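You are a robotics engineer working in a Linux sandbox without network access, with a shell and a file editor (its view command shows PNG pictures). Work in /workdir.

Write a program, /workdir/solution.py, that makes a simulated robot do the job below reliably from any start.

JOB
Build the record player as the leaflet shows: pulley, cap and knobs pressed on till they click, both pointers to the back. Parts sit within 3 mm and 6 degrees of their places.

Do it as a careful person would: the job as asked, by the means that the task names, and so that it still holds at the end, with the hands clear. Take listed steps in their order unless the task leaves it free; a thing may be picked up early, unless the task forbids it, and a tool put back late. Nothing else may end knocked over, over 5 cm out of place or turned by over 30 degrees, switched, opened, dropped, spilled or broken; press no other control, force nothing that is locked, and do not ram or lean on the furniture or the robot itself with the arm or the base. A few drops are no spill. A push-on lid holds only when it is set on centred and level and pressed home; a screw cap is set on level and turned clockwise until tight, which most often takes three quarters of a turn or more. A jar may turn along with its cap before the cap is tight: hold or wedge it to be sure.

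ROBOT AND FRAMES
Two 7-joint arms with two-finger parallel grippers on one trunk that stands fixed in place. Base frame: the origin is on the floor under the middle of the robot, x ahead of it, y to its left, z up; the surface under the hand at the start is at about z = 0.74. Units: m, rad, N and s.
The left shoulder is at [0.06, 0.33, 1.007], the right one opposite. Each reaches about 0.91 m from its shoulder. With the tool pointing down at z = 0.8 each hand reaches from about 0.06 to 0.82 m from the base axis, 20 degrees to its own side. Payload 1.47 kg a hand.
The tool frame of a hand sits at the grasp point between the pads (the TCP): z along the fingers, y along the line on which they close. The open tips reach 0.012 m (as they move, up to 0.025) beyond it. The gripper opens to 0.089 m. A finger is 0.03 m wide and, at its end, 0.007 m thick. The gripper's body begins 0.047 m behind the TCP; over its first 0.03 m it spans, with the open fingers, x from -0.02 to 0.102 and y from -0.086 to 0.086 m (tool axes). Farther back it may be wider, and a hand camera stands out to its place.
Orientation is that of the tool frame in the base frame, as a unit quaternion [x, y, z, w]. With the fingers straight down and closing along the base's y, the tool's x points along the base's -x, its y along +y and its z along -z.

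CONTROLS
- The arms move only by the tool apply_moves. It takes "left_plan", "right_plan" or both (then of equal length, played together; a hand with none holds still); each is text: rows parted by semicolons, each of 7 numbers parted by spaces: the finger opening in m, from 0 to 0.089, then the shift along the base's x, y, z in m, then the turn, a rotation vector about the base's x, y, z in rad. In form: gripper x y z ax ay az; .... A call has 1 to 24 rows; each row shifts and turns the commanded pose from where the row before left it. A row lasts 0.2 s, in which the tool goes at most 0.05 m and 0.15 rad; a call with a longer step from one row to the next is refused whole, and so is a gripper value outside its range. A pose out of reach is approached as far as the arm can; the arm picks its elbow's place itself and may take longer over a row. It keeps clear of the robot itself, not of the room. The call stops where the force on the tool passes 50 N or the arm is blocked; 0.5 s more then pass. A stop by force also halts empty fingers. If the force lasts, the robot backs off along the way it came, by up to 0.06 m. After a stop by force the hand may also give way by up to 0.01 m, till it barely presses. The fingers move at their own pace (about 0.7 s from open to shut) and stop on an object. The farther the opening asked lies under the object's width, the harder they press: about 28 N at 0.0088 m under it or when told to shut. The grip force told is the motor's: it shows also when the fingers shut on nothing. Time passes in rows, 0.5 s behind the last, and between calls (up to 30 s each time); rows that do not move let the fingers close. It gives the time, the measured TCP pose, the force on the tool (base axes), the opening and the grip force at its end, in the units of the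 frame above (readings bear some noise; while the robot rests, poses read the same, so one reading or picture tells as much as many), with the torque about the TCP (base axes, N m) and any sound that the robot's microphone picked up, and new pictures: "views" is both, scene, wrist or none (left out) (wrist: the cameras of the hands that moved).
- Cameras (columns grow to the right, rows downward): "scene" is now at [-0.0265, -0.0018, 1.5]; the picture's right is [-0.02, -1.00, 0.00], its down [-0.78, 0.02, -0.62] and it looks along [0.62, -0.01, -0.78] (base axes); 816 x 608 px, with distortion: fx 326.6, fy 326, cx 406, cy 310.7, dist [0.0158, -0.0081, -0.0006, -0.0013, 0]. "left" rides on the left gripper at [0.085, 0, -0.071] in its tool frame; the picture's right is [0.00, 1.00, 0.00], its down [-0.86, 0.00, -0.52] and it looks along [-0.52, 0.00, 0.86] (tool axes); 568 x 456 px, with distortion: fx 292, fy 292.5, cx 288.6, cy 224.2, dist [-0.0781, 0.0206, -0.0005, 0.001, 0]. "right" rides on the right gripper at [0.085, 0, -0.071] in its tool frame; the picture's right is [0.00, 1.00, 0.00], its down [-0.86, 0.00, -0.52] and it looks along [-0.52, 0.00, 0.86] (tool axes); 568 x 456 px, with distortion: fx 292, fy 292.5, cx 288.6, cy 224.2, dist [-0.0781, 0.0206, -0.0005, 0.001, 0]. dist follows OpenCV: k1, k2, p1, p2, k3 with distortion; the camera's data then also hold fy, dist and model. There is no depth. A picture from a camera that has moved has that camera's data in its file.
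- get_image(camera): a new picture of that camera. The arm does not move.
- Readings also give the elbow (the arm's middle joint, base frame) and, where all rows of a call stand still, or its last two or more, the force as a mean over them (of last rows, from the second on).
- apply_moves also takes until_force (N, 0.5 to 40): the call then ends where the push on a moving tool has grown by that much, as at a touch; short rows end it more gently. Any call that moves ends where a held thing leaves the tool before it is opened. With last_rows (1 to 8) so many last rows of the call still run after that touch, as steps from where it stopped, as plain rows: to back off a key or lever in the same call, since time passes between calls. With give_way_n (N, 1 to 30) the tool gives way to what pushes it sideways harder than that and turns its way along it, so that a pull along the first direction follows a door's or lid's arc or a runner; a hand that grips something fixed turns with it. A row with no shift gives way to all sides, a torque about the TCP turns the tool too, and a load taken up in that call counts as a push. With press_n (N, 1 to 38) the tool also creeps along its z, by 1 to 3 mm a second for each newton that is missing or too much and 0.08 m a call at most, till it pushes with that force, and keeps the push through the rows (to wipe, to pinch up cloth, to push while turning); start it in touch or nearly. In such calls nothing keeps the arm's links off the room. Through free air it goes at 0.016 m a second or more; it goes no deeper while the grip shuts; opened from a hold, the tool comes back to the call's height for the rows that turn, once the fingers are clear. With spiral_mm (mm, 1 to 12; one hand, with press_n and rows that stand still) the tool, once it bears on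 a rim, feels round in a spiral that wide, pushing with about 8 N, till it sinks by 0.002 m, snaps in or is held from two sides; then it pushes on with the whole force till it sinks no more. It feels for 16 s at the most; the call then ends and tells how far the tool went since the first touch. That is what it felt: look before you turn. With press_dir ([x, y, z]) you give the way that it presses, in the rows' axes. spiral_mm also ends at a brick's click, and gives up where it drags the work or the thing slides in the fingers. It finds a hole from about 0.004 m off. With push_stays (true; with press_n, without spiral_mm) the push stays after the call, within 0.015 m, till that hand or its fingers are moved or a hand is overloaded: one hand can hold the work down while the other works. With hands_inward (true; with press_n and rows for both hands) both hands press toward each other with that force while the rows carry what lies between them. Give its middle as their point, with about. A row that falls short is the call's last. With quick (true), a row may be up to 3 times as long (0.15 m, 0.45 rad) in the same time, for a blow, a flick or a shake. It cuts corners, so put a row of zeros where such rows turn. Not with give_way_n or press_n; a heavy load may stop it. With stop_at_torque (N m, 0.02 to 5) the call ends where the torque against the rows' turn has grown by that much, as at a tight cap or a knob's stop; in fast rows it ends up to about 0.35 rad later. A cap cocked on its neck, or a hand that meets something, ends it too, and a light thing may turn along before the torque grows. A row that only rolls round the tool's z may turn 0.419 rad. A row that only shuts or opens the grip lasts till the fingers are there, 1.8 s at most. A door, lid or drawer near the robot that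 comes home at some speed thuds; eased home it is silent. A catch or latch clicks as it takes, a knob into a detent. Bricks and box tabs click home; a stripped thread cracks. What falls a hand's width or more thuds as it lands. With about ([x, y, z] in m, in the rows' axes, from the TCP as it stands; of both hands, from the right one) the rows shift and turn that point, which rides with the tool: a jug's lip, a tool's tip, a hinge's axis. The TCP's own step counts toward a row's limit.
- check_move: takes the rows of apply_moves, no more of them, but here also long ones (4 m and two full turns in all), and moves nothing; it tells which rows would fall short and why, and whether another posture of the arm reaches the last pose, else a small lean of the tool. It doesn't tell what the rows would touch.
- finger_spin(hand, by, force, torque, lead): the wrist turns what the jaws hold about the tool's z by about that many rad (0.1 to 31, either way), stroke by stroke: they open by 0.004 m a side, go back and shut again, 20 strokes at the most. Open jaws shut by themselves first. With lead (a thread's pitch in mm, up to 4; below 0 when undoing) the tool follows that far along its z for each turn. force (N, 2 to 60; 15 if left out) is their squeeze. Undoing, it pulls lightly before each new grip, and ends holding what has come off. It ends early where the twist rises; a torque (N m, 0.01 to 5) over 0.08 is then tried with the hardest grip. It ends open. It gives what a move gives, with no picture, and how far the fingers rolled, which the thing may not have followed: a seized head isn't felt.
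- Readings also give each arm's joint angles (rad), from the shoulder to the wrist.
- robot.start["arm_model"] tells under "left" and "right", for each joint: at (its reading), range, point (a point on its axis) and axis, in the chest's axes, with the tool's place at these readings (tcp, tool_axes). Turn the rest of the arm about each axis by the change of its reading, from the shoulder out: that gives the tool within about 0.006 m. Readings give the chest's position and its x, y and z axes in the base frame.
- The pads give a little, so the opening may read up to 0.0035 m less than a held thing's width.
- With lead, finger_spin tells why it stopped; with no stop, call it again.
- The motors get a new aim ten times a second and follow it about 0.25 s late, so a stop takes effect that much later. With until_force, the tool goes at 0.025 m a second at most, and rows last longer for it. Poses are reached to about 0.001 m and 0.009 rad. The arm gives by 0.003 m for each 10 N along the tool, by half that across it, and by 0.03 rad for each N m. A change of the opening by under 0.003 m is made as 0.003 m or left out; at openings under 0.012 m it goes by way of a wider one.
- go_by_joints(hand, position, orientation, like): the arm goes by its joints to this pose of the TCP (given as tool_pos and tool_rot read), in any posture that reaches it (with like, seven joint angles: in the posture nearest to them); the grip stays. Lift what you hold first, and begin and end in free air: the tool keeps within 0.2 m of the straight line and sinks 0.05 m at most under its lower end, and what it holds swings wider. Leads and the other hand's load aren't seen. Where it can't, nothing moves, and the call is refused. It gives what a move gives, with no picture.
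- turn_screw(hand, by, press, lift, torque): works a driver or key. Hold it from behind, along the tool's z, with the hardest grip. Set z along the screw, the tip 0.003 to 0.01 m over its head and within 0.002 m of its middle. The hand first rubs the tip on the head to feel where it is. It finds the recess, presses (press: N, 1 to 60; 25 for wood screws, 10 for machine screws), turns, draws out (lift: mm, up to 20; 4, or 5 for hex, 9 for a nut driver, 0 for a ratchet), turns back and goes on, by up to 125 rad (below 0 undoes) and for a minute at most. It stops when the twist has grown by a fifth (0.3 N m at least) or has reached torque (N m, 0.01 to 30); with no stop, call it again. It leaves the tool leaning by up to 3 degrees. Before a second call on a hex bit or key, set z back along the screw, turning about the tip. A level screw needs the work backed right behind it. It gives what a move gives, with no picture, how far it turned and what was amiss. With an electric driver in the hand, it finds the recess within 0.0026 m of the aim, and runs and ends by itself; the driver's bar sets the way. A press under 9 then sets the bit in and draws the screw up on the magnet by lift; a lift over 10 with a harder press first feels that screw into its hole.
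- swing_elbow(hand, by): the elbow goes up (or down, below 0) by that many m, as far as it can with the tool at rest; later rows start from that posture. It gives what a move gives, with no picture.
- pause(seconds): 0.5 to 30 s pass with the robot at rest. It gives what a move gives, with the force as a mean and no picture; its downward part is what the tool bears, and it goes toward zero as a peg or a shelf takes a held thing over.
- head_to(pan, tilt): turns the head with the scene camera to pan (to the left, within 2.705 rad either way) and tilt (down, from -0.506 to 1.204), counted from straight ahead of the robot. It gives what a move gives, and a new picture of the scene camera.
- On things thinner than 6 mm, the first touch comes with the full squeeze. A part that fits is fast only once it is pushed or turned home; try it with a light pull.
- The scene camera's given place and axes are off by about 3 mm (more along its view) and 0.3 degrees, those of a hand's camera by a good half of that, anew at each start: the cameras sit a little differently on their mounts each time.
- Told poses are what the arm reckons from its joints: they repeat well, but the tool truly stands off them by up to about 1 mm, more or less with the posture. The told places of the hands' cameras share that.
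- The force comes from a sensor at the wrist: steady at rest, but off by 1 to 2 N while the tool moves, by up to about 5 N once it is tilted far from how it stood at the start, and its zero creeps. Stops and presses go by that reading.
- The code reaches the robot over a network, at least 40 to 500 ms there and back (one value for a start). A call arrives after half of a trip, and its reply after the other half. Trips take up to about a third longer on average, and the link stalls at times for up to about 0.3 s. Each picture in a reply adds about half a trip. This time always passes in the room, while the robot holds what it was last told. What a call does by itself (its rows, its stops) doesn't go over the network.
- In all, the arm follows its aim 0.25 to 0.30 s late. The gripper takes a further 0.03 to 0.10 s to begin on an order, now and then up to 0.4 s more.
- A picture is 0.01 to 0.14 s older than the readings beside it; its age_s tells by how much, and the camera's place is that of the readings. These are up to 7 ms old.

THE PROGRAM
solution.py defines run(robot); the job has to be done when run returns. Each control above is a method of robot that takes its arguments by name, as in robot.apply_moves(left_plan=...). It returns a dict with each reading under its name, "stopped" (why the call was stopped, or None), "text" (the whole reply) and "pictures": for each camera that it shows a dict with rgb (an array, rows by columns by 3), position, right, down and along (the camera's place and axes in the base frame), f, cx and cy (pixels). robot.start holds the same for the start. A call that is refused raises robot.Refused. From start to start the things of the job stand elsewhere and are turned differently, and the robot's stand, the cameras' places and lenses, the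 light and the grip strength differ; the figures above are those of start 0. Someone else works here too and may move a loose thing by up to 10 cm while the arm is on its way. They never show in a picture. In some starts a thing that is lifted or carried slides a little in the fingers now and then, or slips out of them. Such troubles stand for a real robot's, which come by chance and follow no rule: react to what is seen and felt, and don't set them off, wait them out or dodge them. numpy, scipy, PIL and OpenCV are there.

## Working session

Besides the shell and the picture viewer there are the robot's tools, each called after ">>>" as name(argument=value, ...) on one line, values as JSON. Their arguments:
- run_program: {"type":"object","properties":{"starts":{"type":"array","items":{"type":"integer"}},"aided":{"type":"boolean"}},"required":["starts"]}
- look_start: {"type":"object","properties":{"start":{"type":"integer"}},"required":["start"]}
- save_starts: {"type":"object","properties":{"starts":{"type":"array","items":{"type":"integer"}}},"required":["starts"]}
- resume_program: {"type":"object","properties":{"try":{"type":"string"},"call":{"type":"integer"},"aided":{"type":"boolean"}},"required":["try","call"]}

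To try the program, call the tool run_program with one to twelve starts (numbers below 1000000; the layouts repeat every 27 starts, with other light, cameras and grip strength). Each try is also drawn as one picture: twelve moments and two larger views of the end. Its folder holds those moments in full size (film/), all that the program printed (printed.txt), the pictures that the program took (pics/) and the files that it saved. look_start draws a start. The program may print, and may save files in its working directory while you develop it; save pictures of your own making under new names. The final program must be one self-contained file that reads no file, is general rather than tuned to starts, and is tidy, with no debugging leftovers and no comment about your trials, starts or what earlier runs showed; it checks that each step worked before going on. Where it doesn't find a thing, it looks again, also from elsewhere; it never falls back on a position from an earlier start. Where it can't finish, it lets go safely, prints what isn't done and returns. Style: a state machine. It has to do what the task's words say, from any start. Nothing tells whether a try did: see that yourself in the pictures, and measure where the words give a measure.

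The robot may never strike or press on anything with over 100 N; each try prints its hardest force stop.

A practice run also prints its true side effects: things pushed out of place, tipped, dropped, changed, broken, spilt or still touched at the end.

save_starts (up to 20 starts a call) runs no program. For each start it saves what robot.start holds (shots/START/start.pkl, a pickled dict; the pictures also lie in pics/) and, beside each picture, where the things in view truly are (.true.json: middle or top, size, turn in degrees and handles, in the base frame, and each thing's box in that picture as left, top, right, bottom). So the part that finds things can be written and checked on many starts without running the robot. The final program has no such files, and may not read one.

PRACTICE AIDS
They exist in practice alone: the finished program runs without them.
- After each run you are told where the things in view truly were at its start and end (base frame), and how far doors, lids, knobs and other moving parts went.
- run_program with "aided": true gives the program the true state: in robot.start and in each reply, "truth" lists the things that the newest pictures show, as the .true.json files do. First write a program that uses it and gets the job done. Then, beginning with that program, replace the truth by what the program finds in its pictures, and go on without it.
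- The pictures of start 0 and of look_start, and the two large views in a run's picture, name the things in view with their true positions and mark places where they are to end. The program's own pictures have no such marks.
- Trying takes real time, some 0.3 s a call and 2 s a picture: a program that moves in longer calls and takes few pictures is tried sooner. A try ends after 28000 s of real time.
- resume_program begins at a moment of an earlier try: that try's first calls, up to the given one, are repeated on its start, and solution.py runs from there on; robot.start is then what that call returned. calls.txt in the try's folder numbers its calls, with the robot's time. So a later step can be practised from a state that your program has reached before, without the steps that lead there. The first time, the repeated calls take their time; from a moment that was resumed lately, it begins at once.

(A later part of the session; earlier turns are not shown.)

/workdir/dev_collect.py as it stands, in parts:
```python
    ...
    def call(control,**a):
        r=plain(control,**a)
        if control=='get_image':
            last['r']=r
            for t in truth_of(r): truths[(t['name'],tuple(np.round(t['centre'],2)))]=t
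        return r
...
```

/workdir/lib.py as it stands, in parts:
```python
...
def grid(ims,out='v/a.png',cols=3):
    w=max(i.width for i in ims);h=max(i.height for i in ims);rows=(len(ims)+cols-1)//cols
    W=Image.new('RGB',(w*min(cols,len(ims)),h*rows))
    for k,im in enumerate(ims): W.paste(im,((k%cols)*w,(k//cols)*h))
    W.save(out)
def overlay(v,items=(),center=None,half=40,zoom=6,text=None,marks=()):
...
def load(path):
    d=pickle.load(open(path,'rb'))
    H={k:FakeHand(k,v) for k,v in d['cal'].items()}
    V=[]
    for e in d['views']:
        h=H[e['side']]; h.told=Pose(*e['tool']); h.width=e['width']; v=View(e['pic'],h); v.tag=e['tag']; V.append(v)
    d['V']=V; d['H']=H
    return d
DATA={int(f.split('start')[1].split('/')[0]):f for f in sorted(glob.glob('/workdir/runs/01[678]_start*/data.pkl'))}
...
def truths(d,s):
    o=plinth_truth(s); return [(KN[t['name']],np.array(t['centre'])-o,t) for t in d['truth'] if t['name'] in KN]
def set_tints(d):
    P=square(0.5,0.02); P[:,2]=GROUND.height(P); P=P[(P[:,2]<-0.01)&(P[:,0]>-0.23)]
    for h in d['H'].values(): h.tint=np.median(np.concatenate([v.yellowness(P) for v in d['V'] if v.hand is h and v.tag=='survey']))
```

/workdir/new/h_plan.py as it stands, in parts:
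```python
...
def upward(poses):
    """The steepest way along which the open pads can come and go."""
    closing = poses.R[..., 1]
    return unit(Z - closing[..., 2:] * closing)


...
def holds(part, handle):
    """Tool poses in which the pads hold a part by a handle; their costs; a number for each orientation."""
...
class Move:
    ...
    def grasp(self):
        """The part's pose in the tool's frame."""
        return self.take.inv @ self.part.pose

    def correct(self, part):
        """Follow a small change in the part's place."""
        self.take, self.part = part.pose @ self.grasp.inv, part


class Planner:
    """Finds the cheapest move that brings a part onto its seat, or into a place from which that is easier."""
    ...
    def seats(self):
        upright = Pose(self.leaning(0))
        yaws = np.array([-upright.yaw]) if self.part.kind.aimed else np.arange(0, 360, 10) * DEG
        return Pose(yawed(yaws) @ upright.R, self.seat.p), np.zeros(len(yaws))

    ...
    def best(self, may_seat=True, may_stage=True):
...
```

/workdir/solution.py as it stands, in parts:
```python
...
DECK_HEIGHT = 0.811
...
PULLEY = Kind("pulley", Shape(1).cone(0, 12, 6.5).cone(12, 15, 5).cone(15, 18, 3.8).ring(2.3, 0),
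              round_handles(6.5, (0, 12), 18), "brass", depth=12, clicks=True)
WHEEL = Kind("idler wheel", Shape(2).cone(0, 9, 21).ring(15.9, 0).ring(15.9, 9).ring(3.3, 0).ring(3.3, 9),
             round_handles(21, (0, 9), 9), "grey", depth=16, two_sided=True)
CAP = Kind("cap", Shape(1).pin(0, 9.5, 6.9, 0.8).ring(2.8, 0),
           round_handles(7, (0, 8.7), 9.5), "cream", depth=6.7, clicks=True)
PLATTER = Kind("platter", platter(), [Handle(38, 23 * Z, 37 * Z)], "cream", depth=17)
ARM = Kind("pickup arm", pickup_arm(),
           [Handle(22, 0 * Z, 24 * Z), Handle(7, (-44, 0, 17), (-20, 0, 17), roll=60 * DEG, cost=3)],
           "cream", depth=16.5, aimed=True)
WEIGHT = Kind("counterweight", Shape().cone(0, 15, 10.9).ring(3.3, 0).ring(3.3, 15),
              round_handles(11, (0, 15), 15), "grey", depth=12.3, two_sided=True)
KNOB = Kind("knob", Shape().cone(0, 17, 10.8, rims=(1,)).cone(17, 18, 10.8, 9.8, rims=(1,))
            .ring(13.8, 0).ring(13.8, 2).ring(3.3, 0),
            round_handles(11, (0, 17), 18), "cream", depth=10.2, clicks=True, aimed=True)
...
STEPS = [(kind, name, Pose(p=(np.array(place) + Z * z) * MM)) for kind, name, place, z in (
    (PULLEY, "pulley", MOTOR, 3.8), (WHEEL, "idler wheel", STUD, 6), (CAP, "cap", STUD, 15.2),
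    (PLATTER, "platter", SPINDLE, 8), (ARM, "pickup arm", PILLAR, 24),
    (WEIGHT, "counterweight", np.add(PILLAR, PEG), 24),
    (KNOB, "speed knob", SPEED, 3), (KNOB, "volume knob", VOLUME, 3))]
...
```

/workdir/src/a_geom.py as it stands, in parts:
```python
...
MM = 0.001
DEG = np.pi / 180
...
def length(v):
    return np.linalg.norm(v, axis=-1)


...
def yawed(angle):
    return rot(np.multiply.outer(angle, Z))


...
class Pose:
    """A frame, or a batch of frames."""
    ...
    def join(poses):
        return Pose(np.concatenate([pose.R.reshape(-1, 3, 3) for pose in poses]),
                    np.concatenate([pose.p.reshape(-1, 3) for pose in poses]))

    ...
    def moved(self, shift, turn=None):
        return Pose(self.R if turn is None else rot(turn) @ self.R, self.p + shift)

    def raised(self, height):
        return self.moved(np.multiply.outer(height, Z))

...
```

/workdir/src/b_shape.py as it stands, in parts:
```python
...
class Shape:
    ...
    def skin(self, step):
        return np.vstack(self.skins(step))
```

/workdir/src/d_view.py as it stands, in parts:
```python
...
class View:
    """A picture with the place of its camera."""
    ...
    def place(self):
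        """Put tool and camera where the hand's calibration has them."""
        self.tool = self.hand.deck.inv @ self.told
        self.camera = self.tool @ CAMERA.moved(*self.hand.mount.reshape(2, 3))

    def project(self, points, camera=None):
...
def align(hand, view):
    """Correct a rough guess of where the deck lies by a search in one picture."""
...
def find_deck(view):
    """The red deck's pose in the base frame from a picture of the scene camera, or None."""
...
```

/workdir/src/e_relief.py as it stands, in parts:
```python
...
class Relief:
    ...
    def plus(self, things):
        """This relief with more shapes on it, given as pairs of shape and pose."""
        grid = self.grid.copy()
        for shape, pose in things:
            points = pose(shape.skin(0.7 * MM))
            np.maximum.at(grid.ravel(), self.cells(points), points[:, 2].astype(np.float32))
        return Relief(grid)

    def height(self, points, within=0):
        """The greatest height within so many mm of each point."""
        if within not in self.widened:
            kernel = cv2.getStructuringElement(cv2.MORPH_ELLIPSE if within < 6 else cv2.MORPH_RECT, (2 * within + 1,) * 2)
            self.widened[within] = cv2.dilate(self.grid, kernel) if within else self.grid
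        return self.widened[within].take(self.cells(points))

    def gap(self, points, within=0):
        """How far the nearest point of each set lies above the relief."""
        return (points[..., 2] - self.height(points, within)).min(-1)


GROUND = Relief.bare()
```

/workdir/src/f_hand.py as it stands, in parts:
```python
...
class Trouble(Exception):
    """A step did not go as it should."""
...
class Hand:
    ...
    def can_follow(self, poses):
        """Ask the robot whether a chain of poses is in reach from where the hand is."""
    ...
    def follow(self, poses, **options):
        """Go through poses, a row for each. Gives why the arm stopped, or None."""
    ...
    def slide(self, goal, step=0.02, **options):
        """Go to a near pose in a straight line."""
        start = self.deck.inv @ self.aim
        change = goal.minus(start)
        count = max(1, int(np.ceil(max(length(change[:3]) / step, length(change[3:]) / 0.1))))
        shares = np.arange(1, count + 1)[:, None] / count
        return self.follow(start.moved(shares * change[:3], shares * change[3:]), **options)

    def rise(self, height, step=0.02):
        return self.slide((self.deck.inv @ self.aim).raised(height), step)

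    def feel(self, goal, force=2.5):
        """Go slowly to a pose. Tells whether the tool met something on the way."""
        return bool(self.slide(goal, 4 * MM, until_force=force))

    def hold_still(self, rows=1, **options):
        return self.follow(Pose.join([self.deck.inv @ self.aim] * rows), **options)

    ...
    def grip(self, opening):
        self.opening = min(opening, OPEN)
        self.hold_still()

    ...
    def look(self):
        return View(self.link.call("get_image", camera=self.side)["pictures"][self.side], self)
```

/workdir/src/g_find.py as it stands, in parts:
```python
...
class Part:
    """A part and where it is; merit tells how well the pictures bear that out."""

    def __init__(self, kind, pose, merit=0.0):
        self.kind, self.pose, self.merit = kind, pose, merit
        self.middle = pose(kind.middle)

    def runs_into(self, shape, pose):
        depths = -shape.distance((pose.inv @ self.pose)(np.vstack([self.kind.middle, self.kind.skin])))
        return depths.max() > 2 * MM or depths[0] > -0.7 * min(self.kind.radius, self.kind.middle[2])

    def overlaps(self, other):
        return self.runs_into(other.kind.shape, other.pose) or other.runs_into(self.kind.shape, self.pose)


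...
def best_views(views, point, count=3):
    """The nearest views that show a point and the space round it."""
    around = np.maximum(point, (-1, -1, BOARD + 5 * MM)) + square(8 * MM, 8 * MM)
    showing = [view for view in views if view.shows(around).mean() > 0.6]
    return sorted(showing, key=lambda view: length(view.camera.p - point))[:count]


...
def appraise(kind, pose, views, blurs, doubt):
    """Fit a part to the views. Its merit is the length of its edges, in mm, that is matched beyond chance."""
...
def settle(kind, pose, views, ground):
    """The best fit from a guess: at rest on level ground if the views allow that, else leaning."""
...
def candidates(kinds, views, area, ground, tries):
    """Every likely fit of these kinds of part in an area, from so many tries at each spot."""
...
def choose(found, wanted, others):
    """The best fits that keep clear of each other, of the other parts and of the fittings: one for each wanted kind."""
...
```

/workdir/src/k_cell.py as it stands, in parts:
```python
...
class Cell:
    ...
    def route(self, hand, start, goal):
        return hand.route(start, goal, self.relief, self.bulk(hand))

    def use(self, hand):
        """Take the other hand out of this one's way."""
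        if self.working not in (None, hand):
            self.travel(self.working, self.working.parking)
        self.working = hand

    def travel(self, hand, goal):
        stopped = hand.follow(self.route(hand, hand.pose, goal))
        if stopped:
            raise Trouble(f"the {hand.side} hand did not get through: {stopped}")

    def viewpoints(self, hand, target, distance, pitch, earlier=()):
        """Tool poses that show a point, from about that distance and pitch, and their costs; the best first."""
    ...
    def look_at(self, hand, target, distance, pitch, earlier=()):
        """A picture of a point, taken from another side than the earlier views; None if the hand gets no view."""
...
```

```bash
cd /workdir; cat > new/m_bench.py <<'E'


# --------------------------------------------- what is known about the parts

class Bench(Cell):
    """The cell with its parts: every likely fit of a loose one, and those that are on their seats."""

    EVERYWHERE = np.array([(-0.232, 0.2), (-0.58, 0.58)])
    STATIONS = [(0.06, 0.25), (0.04, 0.41), (-0.15, 0.41), (-0.13, 0.24), (-0.19, 0.08)]

    def __init__(self, robot):
        super().__init__(robot)
        self.fits, self.loose, self.placed, self.ground = [], [], {}, GROUND

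    def around(self, part):
        """The relief of everything but one part."""
        others = [other for other in self.loose if other is not part] + list(self.placed.values())
        return self.fixed.plus([(other.kind.shape, other.pose) for other in others])

    def revise(self, gone=(), found=()):
        """Forget some fits and take in others."""
        fits, placed = [part for part in self.fits if part not in gone] + list(found), list(self.placed.values())
        self.fits = [part for kind in KINDS for part in choose([part for part in fits if part.kind is kind], placed)]
        self.loose = choose([part for part in self.fits if part.merit > 0.6 * part.kind.sure], [])
        self.ground = GROUND.plus([(part.kind.shape, part.pose) for part in placed if part.kind is PLATTER])
        self.relief = self.around(None)

    def forget(self, part):
        self.revise(gone=[other for other in self.fits if other.overlaps(part)])

    def search(self, views, area, tries):
        """Replace what was known of an area by what the views show; gives the new fits."""
        kinds = {kind for kind, name, _ in STEPS if name not in self.placed}
        seen = [part for part in self.fits if (np.diff(area - part.middle[:2, None] > 0).all()
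                                               and best_views(views, part.middle))]
        found = candidates(kinds, views, area, self.ground, tries)
        found += [settle(part.kind, part.pose, best_views(views, part.middle), self.ground)
                  for part in seen if part in self.loose]
        self.revise(seen, found)
        return found

    def near(self, place, reach):
        return np.clip(place[:2, None] + (-reach, reach), *self.EVERYWHERE.T[:, :, None])

    def survey(self, turn):
        """Look over the whole table; on later turns from other places, and over the deck too."""
        views = []
        for hand in sorted(self.hands, key=lambda hand: hand is not self.working):
            stations = np.array(self.STATIONS + [(0.0, 0.06), (-0.05, 0.52)] * (turn > 0))
            stations += 0.03 * min(turn, 1) * yawed(2.1 * turn)[:2, 0]
            own = [self.look_at(hand, (x, hand.sign * y, self.ground.height(np.array([x, y]))),
                                0.26 - 0.02 * min(turn, 3), (20, -10)[turn % 2] * DEG) for x, y in stations]
            views += [view for view in own if view]
        self.search(views, self.EVERYWHERE, 3 + 2 * min(turn, 1))

    def views_of(self, target, distance, pitch, count=2, earlier=()):
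        """Pictures of a point from different sides, by the hand that gets them most easily."""
        def effort(hand):
            costs = self.viewpoints(hand, target, distance, pitch)[1]
            return np.r_[costs, np.full(12, 50)][:12].mean() - (hand is self.working)

        views = []
        for hand in sorted(self.hands, key=effort):
            for _ in range(count - len(views)):
                view = self.look_at(hand, target, distance, pitch, views + list(earlier))
                views += [view] if view else []
        if not views:
            raise Trouble("neither hand gets a view of the place")
        return views

    def close_views(self, part, earlier=()):
        size = np.ptp(part.kind.skin[:, 0])
        return self.views_of(part.pose(part.kind.centre), 0.2 if size > 0.1 else 0.14, -10 * DEG, earlier=earlier)

    def look_round(self, place):
        """Search the surroundings of a place from which a part has gone."""
        self.search(self.views_of(place, 0.27, 0.0, 3), self.near(place, 0.16), 4)
E
cat > new/z_main.py <<'E'


# ------------------------------------------------------- the state machine

State = Enum("State", "CALIBRATE SURVEY LOCATE PLAN PICK CARRY SEAT STAGE CHECK PRESS TURN RECOVER END")


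class Assembly:
    """Each state is a method that does its work, checks it and gives the next state."""

    ROUNDS = 60

    def __init__(self, robot):
        self.bench = Bench(robot)
        self.link, self.hands = self.bench.link, self.bench.hands
        self.agenda = [(step, State.LOCATE) for step in STEPS] + [(step, State.CHECK) for step in STEPS[3:-1]]
        self.clicked, self.surveys, self.rounds = set(), 0, 0
        self.kind = self.name = self.seat_pose = self.part = self.move = self.holding = None
        self.fallback = State.CALIBRATE

    def run(self):
        state = State.CALIBRATE
        while state is not State.END:
            try:
                state = getattr(self, state.name.lower())()
            except Trouble as trouble:
                print(f"{self.name or 'start'}: {trouble}")
                state = State.RECOVER
        self.finish()

    def count_round(self, weight=1):
        self.rounds += weight
        if self.rounds > self.ROUNDS:
            raise Trouble("tried often enough")

    def next_step(self):
        if not self.agenda:
            return State.END
        (self.kind, self.name, self.seat_pose), state = self.agenda.pop(0)
        self.rounds, self.presses, self.turns, self.misses, self.views = 0, 0, 0, [], []
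        self.fallback = state
        for hand in self.hands:
            hand.shunned = []
        self.bench.placed.pop(self.name, None)
        return state

    def calibrate(self):
        """Find the deck with the scene camera, then let each hand measure it with its own."""
        bench, deck = self.bench, None
        for hand in self.hands:
            hand.deck = Pose(p=(2, 0, DECK_HEIGHT))
            bench.travel(hand, hand.parking)
        for pan, tilt in ((0, 0.9), (0.35, 1.0), (-0.35, 1.0), (0, 0.7)):
            deck = deck or find_deck(View(self.link.call("head_to", pan=pan, tilt=tilt)["pictures"]["scene"]))
        if deck is None:
            raise Trouble("the deck is not in sight")
        for hand in self.hands:
            hand.deck, hand.mount = deck, np.zeros(6)
        for hand, spot in zip(self.hands, ((-0.025, 0.075, 0.01), (-0.02, -0.06, 0.01))):
            views = []
            for distance, pitch in ((0.23, 20), (0.16, -10), (0.16, 30), (0.16, -10)):
                view = bench.look_at(hand, spot, distance + 0.003 * self.rounds, pitch * DEG, views)
                views += [view] if view else []
                if view and len(views) == 1:
                    align(hand, view)
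                    calibrate(hand, views, (3, 2, 1.5))
            if len(views) < 2 or calibrate(hand, views, (5, 4, 3, 2, 2, 1.5, 1, 1)) < 0.42:
                raise Trouble(f"the {hand.side} camera does not make out the deck's fittings")
            self.hands[1].deck = hand.deck
        self.next_step()
        return State.SURVEY

    def survey(self):
        self.count_round(12)
        self.surveys += 1
        self.bench.survey(self.surveys - 1)
        return State.LOCATE

    def missed(self, part):
        return sum(length(part.middle - place) < 0.03 for place in self.misses)

    def locate(self):
        """Look closely at the likeliest place of the part until it is seen for sure."""
        def promise(part):
            return part.merit * 0.4 ** self.missed(part) * (1 if part in bench.loose else 0.5)

        bench, self.fallback = self.bench, State.LOCATE
        self.count_round()
        lead = max((part for part in bench.fits if part.kind is self.kind), key=promise, default=None)
        if lead is None or promise(lead) < 0.25 * self.kind.sure:
            self.misses = []
            return State.SURVEY
        self.views = bench.close_views(lead, self.views if self.missed(lead) else ())
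        found = bench.search(self.views, bench.near(lead.middle, 0.05), 6)
        found = [part for part in found if part.kind is self.kind and part in bench.loose]
        bar = self.kind.sure * max(0.9 ** (self.missed(lead) + self.surveys - 1), 0.65)
        self.part = max(found, key=promise, default=None)
        if self.part and self.part.merit > bar:
            self.part.aim(self.views)
            return State.PLAN
        self.misses.append(lead.middle)
        if not found and lead.merit > self.kind.sure:
            bench.look_round(lead.middle)
        return State.LOCATE

    def plan(self):
        """Choose hand, hold and goal, and ask the robot whether it reaches them."""
        bench = self.bench
        planner = Planner(self.hands, self.part, self.seat_pose, bench.ground, bench.around(self.part))
        for _ in range(8):
            self.move = move = planner.best(may_stage=self.name not in self.clicked)
            if move is None:
                break
            hand = move.hand
            bench.use(hand)
            path = Pose.join([bench.route(hand, hand.pose, move.take.raised(HOVER)), move.take])
            if not hand.can_follow(path):
                hand.shunned.append(move.take)
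            elif not hand.can_follow(Pose.join([path, bench.route(hand, move.take, move.put)])):
                hand.shunned.append(move.put)
            else:
                return State.PICK
        self.misses.append(self.part.middle)
        raise Trouble("no hold on it is in reach")

    def pick(self):
        """Make sure that the part is still there, feel down round it and grip it."""
        bench, move, hand = self.bench, self.move, self.move.hand
        hand.grip(move.width + SPARE)
        bench.travel(hand, move.take.moved(HOVER * upward(move.take)))
        part = appraise(self.kind, self.part.pose, [hand.look()], (2, 1.5, 1), (0.7 * MM, 0.7 * MM, 0.2 * MM) + (DEG,) * 3)
        if part.share < STILL_THERE:
            raise Trouble("it is no longer where it was")
        move.correct(part)
        hand.slide(move.take.moved(0.7 * HOVER * upward(move.take)))
        if hand.feel(move.take):
            if length(hand.pose.p - move.take.p) > 2.5 * MM:
                hand.shunned.append(move.take)
                raise Trouble("the fingers met something on the way down")
            hand.rise(MM)
        self.holding = move
        hand.grip(move.width - 9 * MM)
        if not hand.holds(move.width):
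            hand.shunned.append(move.take)
            raise Trouble(f"the fingers shut to {hand.width / MM:.0f} mm")
        move.take = hand.pose
        return State.TURN if self.name in self.clicked else State.CARRY

    def carry(self):
        bench, move, hand = self.bench, self.move, self.move.hand
        bench.forget(self.part)
        above = move.put.raised(self.kind.depth * move.seats + 8 * MM)
        stopped = hand.rise(HOVER, 0.012) or hand.follow(
            bench.route(hand, hand.pose, above, move.grasp(self.kind.shape.skin(0.02))))
        if stopped or not hand.holds(move.width):
            raise Trouble(f"carrying it failed: {stopped or 'it has left the fingers'}")
        return State.SEAT if move.seats else State.STAGE

    def seat(self):
        """Lower the part onto its pin, and feel for the pin if it does not go on at once."""
        move, hand, clicks = self.move, self.move.hand, self.link.clicks
        hand.feel(move.put.raised(-4 * MM))
        if hand.holds(move.width) and hand.pose.p[2] - move.put.p[2] > 2.5 * MM:
            hand.press(10, spiral_mm=4)
            hand.rise(2 * MM)
        if self.link.clicks > clicks and self.kind.clicks:
            self.clicked.add(self.name)
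        elif hand.pose.p[2] - move.put.p[2] > self.kind.depth - 2 * MM:
            hand.shunned.append(move.put)
            raise Trouble("it does not go onto its pin")
        self.let_go()
        return State.CHECK

    def stage(self):
        """Put the part down where it can be taken better."""
        move, hand = self.move, self.move.hand
        hand.feel(move.put.raised(-5 * MM), 2)
        if hand.pose.p[2] - move.put.p[2] > 6 * MM:
            hand.shunned.append(move.put)
            raise Trouble("something is in the way where it was to stand")
        self.let_go()
        self.expect(move.put @ move.grasp)
        return State.LOCATE

    def expect(self, pose):
        self.bench.revise(found=[Part(self.kind, pose, 4 * self.kind.sure)])
        self.misses = []

    def let_go(self):
        move, hand = self.move, self.move.hand
        hand.grip(move.width + SPARE)
        self.holding = None
        hand.slide(hand.pose.moved(HOVER * upward(hand.pose)), 0.012)

    def check(self):
        """See whether the part sits as it should, and what is left to do to it."""
        bench, kind, seat = self.bench, self.kind, self.seat_pose
        self.fallback, fast = State.CHECK, self.name in self.clicked
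        self.count_round()
        self.part = Part(kind, seat)
        bench.revise(found=[Part(kind, seat, kind.sure)])
        if kind.aimed or not fast:
            self.views = bench.close_views(self.part)
            lifts = [0] if fast else np.arange(0, kind.depth + 3 * MM, 3 * MM)
            self.part = max((refine(kind, seat.raised(lift), self.views) for lift in lifts), key=lambda part: part.merit)
            self.part.aim(self.views)
        bench.forget(Part(kind, seat))
        off = self.part.pose.p - seat.p
        on_pin = length(off[:2]) < 2 * MM and abs(off[2]) < 2.2 * MM and self.part.pose.tilt < 5 * DEG
        straight = not kind.aimed or abs(self.part.pose.yaw) < (2.5 + 0.7 * self.turns) * DEG
        if not fast and not (self.part.merit > 0.7 * kind.sure and on_pin and (straight or kind.clicks)):
            self.count_round(3)
            self.expect(self.part.pose)
            print(f"{self.name}: it does not sit as it should")
            return State.LOCATE
        if kind.clicks and not fast:
            return State.PRESS
        if not straight:
            return State.PLAN
        bench.placed[self.name] = Part(kind, seat)
        bench.revise()
        return self.next_step()

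    def press(self):
        """Press the part home with the tips of the shut fingers."""
        bench, clicks = self.bench, self.link.clicks
        self.count_round(3)
        hand, pose = pressing_pose(self.hands, self.seat_pose(self.kind.height * Z), bench.relief)
        bench.use(hand)
        hand.grip(0.0)
        bench.travel(hand, pose.raised(12 * MM))
        if hand.feel(pose.raised(-3 * MM)):
            hand.press(min(25 + 6 * self.presses, 38))
        hand.rise(HOVER)
        self.presses += 1
        if self.link.clicks > clicks:
            self.clicked.add(self.name)
        return State.CHECK

    def turn(self):
        """Turn a knob that is fast on its shaft until it points to the back."""
        hand = self.move.hand
        self.count_round(3)
        self.turns += 1
        angles = np.linspace(0, -self.part.pose.yaw, int(abs(self.part.pose.yaw) / 0.1) + 2)[1:]
        hand.follow(self.seat_pose @ Pose(yawed(angles)) @ self.seat_pose.inv @ hand.aimed)
        self.let_go()
        return State.CHECK

    def recover(self):
        """Get the working hand empty and into free air."""
        self.rounds += 3
        hand, move = self.bench.working, self.holding
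        try:
            if move:
                self.put_back(move)
            elif hand:
                hand.rise(HOVER)
        except Trouble as trouble:
            print(f"the hand is not clear: {trouble}")
        return State.END if self.rounds > self.ROUNDS else self.fallback

    def put_back(self, move):
        hand = move.hand
        hand.hold_still()
        if hand.holds(move.width) and length(hand.pose.p - move.take.p) > 3 * MM:
            hand.rise(HOVER)
            hand.follow(self.bench.route(hand, hand.pose, move.take.raised(HOVER),
                                         move.grasp(self.kind.shape.skin(0.02))))
            hand.feel(move.take.raised(-2 * MM), 2)
        pose = hand.pose @ move.grasp
        self.let_go()
        if self.name not in self.clicked:
            self.expect(pose.raised(-self.bench.ground.gap(pose(self.kind.skin))))

    def finish(self):
        hand = self.bench.working
        try:
            if hand:
                self.bench.travel(hand, hand.parking)
        except Trouble as trouble:
            print(trouble)
        undone = [name for _, name, _ in STEPS if name not in self.bench.placed]
        print("Not done: " + ", ".join(undone) if undone else "The record player is built.")


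def run(robot):
    Assembly(robot).run()
E
sleep 240; cat ev_out.txt | cut -c1-170
```

```text
===== survey time [21.88, 22.51, 25.8, 33.64]
idler wheel 26 err [0.84, 2.17] merit [99.21, 119.86, 172.0, 208.24] share [0.59, 0.75, 0.84] | false 3 [0.48, 3.77] [0.32, 0.33]
platter 26 err [0.49, 1.52] merit [558.57, 645.19, 759.45, 940.38] share [0.72, 0.75, 0.79] | false 0  
pickup arm 26 err [4.8, 6.3] merit [128.32, 169.5, 208.91, 299.02] share [0.53, 0.58, 0.64] | false 7 [13.65, 29.28] [0.36, 0.47]
counterweight 25 err [0.79, 2.31] merit [29.81, 56.08, 72.29, 86.18] share [0.49, 0.71, 0.79] | false 27 [26.41, 46.28] [0.52, 0.63]
   130 survey first counterweight err 795.9 tilt 90/93 merit 28 share 0.58 at [123. 381. -50.]
pulley 19 err [1.0, 3.45] merit [30.45, 33.28, 42.5, 61.52] share [0.36, 0.4, 0.45] | false 6 [25.17, 32.07] [0.36, 0.42]
   11 survey first pulley err 4.4 tilt 90/0 merit 32 share 0.36 at [-221. -176.  -62.]
   110 survey first pulley err 5.9 tilt 90/37 merit 16 share 0.34 at [-220. -151.  -61.]
   112 survey first pulley err 4.9 tilt 90/89 merit 29 share 0.36 at [-118. -451.  -65.]
   125 survey first pulley err 4.8 tilt 90/90 merit 30 share 0.36 at [-190.    4.  -53.]
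   109 survey first pulley err 4.8 tilt 90/37 merit 22 share 0.40 at [ 122. -438.  -61.]
   124 survey first pulley err 6.0 tilt 90/33 merit 16 share 0.42 at [-177.  -68.  -48.]
   134 survey first pulley err 3.3 tilt 90/0 merit 38 share 0.40 at [-101. -223.  -51.]
   none 113
cap 25 err [0.67, 2.41] merit [36.23, 44.2, 51.28, 58.3] share [0.63, 0.68, 0.71] | false 27 [24.64, 34.59] [0.51, 0.67]
   14 survey first cap err 363.2 tilt 0/83 merit 26 share 0.49 at [-180.  394.  -53.]
knob 52 err [0.54, 1.39] merit [27.65, 44.8, 88.54, 103.79] share [0.44, 0.52, 0.71] | false 52 [15.09, 31.16] [0.42, 0.68]
===== close time [0.66, 1.46, 2.89, 11.95]
idler wheel 26 err [1.01, 2.55] merit [46.75, 127.97, 186.05, 215.57] share [0.45, 0.7, 0.86] | false 3 [22.62, 70.0] [0.51, 0.64]
   129 close other idler wheel err 266.2 tilt 30/33 merit 23 share 0.51 at [-74. 162.  13.]
   111 close other idler wheel err 131.8 tilt 0/36 merit 70 share 0.64 at [-192. -249.  -47.]
platter 24 err [0.77, 2.78] merit [735.9, 773.99, 830.08, 911.92] share [0.7, 0.73, 0.77] | false 0  
pickup arm 23 err [4.83, 6.48] merit [145.76, 174.17, 248.37, 318.02] share [0.51, 0.57, 0.64] | false 0  
   125 close missed pickup arm err 0.0 tilt 2/0 merit 0 share 0.00 at [  28. -387.  -57.]
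counterweight 26 err [0.85, 2.42] merit [27.52, 44.36, 59.37, 79.54] share [0.48, 0.59, 0.69] | false 38 [13.32, 52.34] [0.41, 0.69]
   116 close other counterweight err 157.3 tilt 0/91 merit 24 share 0.47 at [ 144. -218.  -49.]
   123 close other counterweight err 400.2 tilt 0/93 merit 23 share 0.55 at [ 147. -355.  -50.]
   131 close other counterweight err 302.5 tilt 90/44 merit 24 share 0.55 at [-232. -396.  -59.]
   133 close other counterweight err 355.3 tilt 0/42 merit 25 share 0.60 at [102. -88.  12.]
   115 close other counterweight err 315.9 tilt 0/38 merit 52 share 0.69 at [-206. -374.  -58.]
   117 close other counterweight err 327.1 tilt 0/91 merit 43 share 0.61 at [ 134. -380.  -49.]
   124 close other counterweight err 232.3 tilt 0/44 merit 26 share 0.48 at [-201. -367.  -48.]
   130 close target counterweight err 1.8 tilt 90/89 merit 30 share 0.51 at [  44. -410.  -60.]
   132 close other counterweight err 280.1 tilt 90/40 merit 49 share 0.64 at [-194. -284.  -47.]
   132 close target counterweight err 1.0 tilt 90/89 merit 28 share 0.48 at [-220.   -6.  -60.]
   132 close other counterweight err 52.7 tilt 90/43 merit 31 share 0.52 at [-211.  -57.  -59.]
pulley 24 err [0.99, 2.41] merit [36.6, 37.75, 57.06, 66.61] share [0.39, 0.42, 0.56] | false 2 [16.38, 22.85] [0.3, 0.37]
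   131 close missed pulley err 0.0 tilt 90/0 merit 0 share 0.00 at [  75. -248.  -54.]
   120 close target pulley err 4.1 tilt 90/180 merit 23 share 0.37 at [-133. -136.  -51.]
cap 26 err [0.59, 2.34] merit [33.38, 41.18, 49.88, 56.64] share [0.57, 0.66, 0.69] | false 41 [7.11, 32.07] [0.37, 0.62]
   114 close other cap err 245.0 tilt 0/90 merit 32 share 0.62 at [ -28. -112.    7.]
knob 52 err [0.58, 2.78] merit [11.55, 39.91, 91.47, 112.08] share [0.35, 0.5, 0.72] | false 20 [12.66, 39.47] [0.41, 0.54]
   112 close target knob err 0.5 tilt 0/0 merit 12 share 0.35 at [-148.   43.  -51.]
   114 close target knob err 0.9 tilt 0/0 merit 17 share 0.38 at [-179.  300.  -51.]
   127 close target knob err 0.4 tilt 0/0 merit 31 share 0.44 at [-175.    3.  -51.]
   133 close target knob err 0.2 tilt 0/0 merit 29 share 0.43 at [-195.   -4.  -51.]
   115 close other knob err 324.9 tilt 0/39 merit 25 share 0.44 at [-192. -389.  -48.]
   117 close other knob err 468.6 tilt 0/91 merit 28 share 0.45 at [ 149. -380.  -49.]
   117 close other knob err 320.6 tilt 0/44 merit 39 share 0.52 at [-194. -361.  -48.]
   117 close other knob err 178.2 tilt 0/44 merit 32 share 0.49 at [-194. -218.  -48.]
   120 close other knob err 466.3 tilt 0/90 merit 24 share 0.46 at [-237. -215.  -60.]
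   132 close other knob err 335.1 tilt 0/42 merit 33 share 0.54 at [-195. -332.  -49.]
```

```bash
cd /workdir; cat > t15.py <<'E'
from lib import *
cv2.setNumThreads(1)
ims=[]
for s,kind,c in ((111,WHEEL,(-192,-249,-47)),(115,WEIGHT,(-206,-374,-58)),(117,WEIGHT,(134,-380,-49)),(132,WEIGHT,(-194,-284,-47)),(114,CAP,(-28,-112,7)),(117,KNOB,(-194,-361,-48)),(117,KNOB,(-194,-218,-48)),(132,KNOB,(-195,-332,-49)),(114,KNOB,(-179,300,-51)),(127,KNOB,(-175,3,-51)),(133,KNOB,(-195,-4,-51)),(120,PULLEY,(-133,-136,-51))):
    c=np.array(c)*MM; d=load(DATA[s]); set_tints(d); T=truths(d,s); best=None
    for k,cc,t in T:
        if np.abs(cc-c)[:2].max()>(0.125 if k is ARM else 0.065): continue
        W=[v for v in d['V'] if v.tag=='close '+t['name'] and length(v.project(cc)-v.centre)<70 and length(v.camera.p-cc)<0.37][:2]
        F=[p for p in candidates([kind],W,((c[0]-0.03,c[0]+0.03),(c[1]-0.03,c[1]+0.03)),GROUND,6) if length(p.middle-c)<0.008]
        for p in F:
            if best is None or p.merit>best[0].merit: best=(p,W)
    if best:
        for v in best[1]: ims.append(overlay(v,[(kind.shape,best[0].pose)],center=c,half=45,zoom=2.6,text='%d %s %.0f'%(s,kind.name,best[0].merit)))
grid(ims,'v/a.png',6)
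E
python3 t15.py
```

```text
(no output)
```

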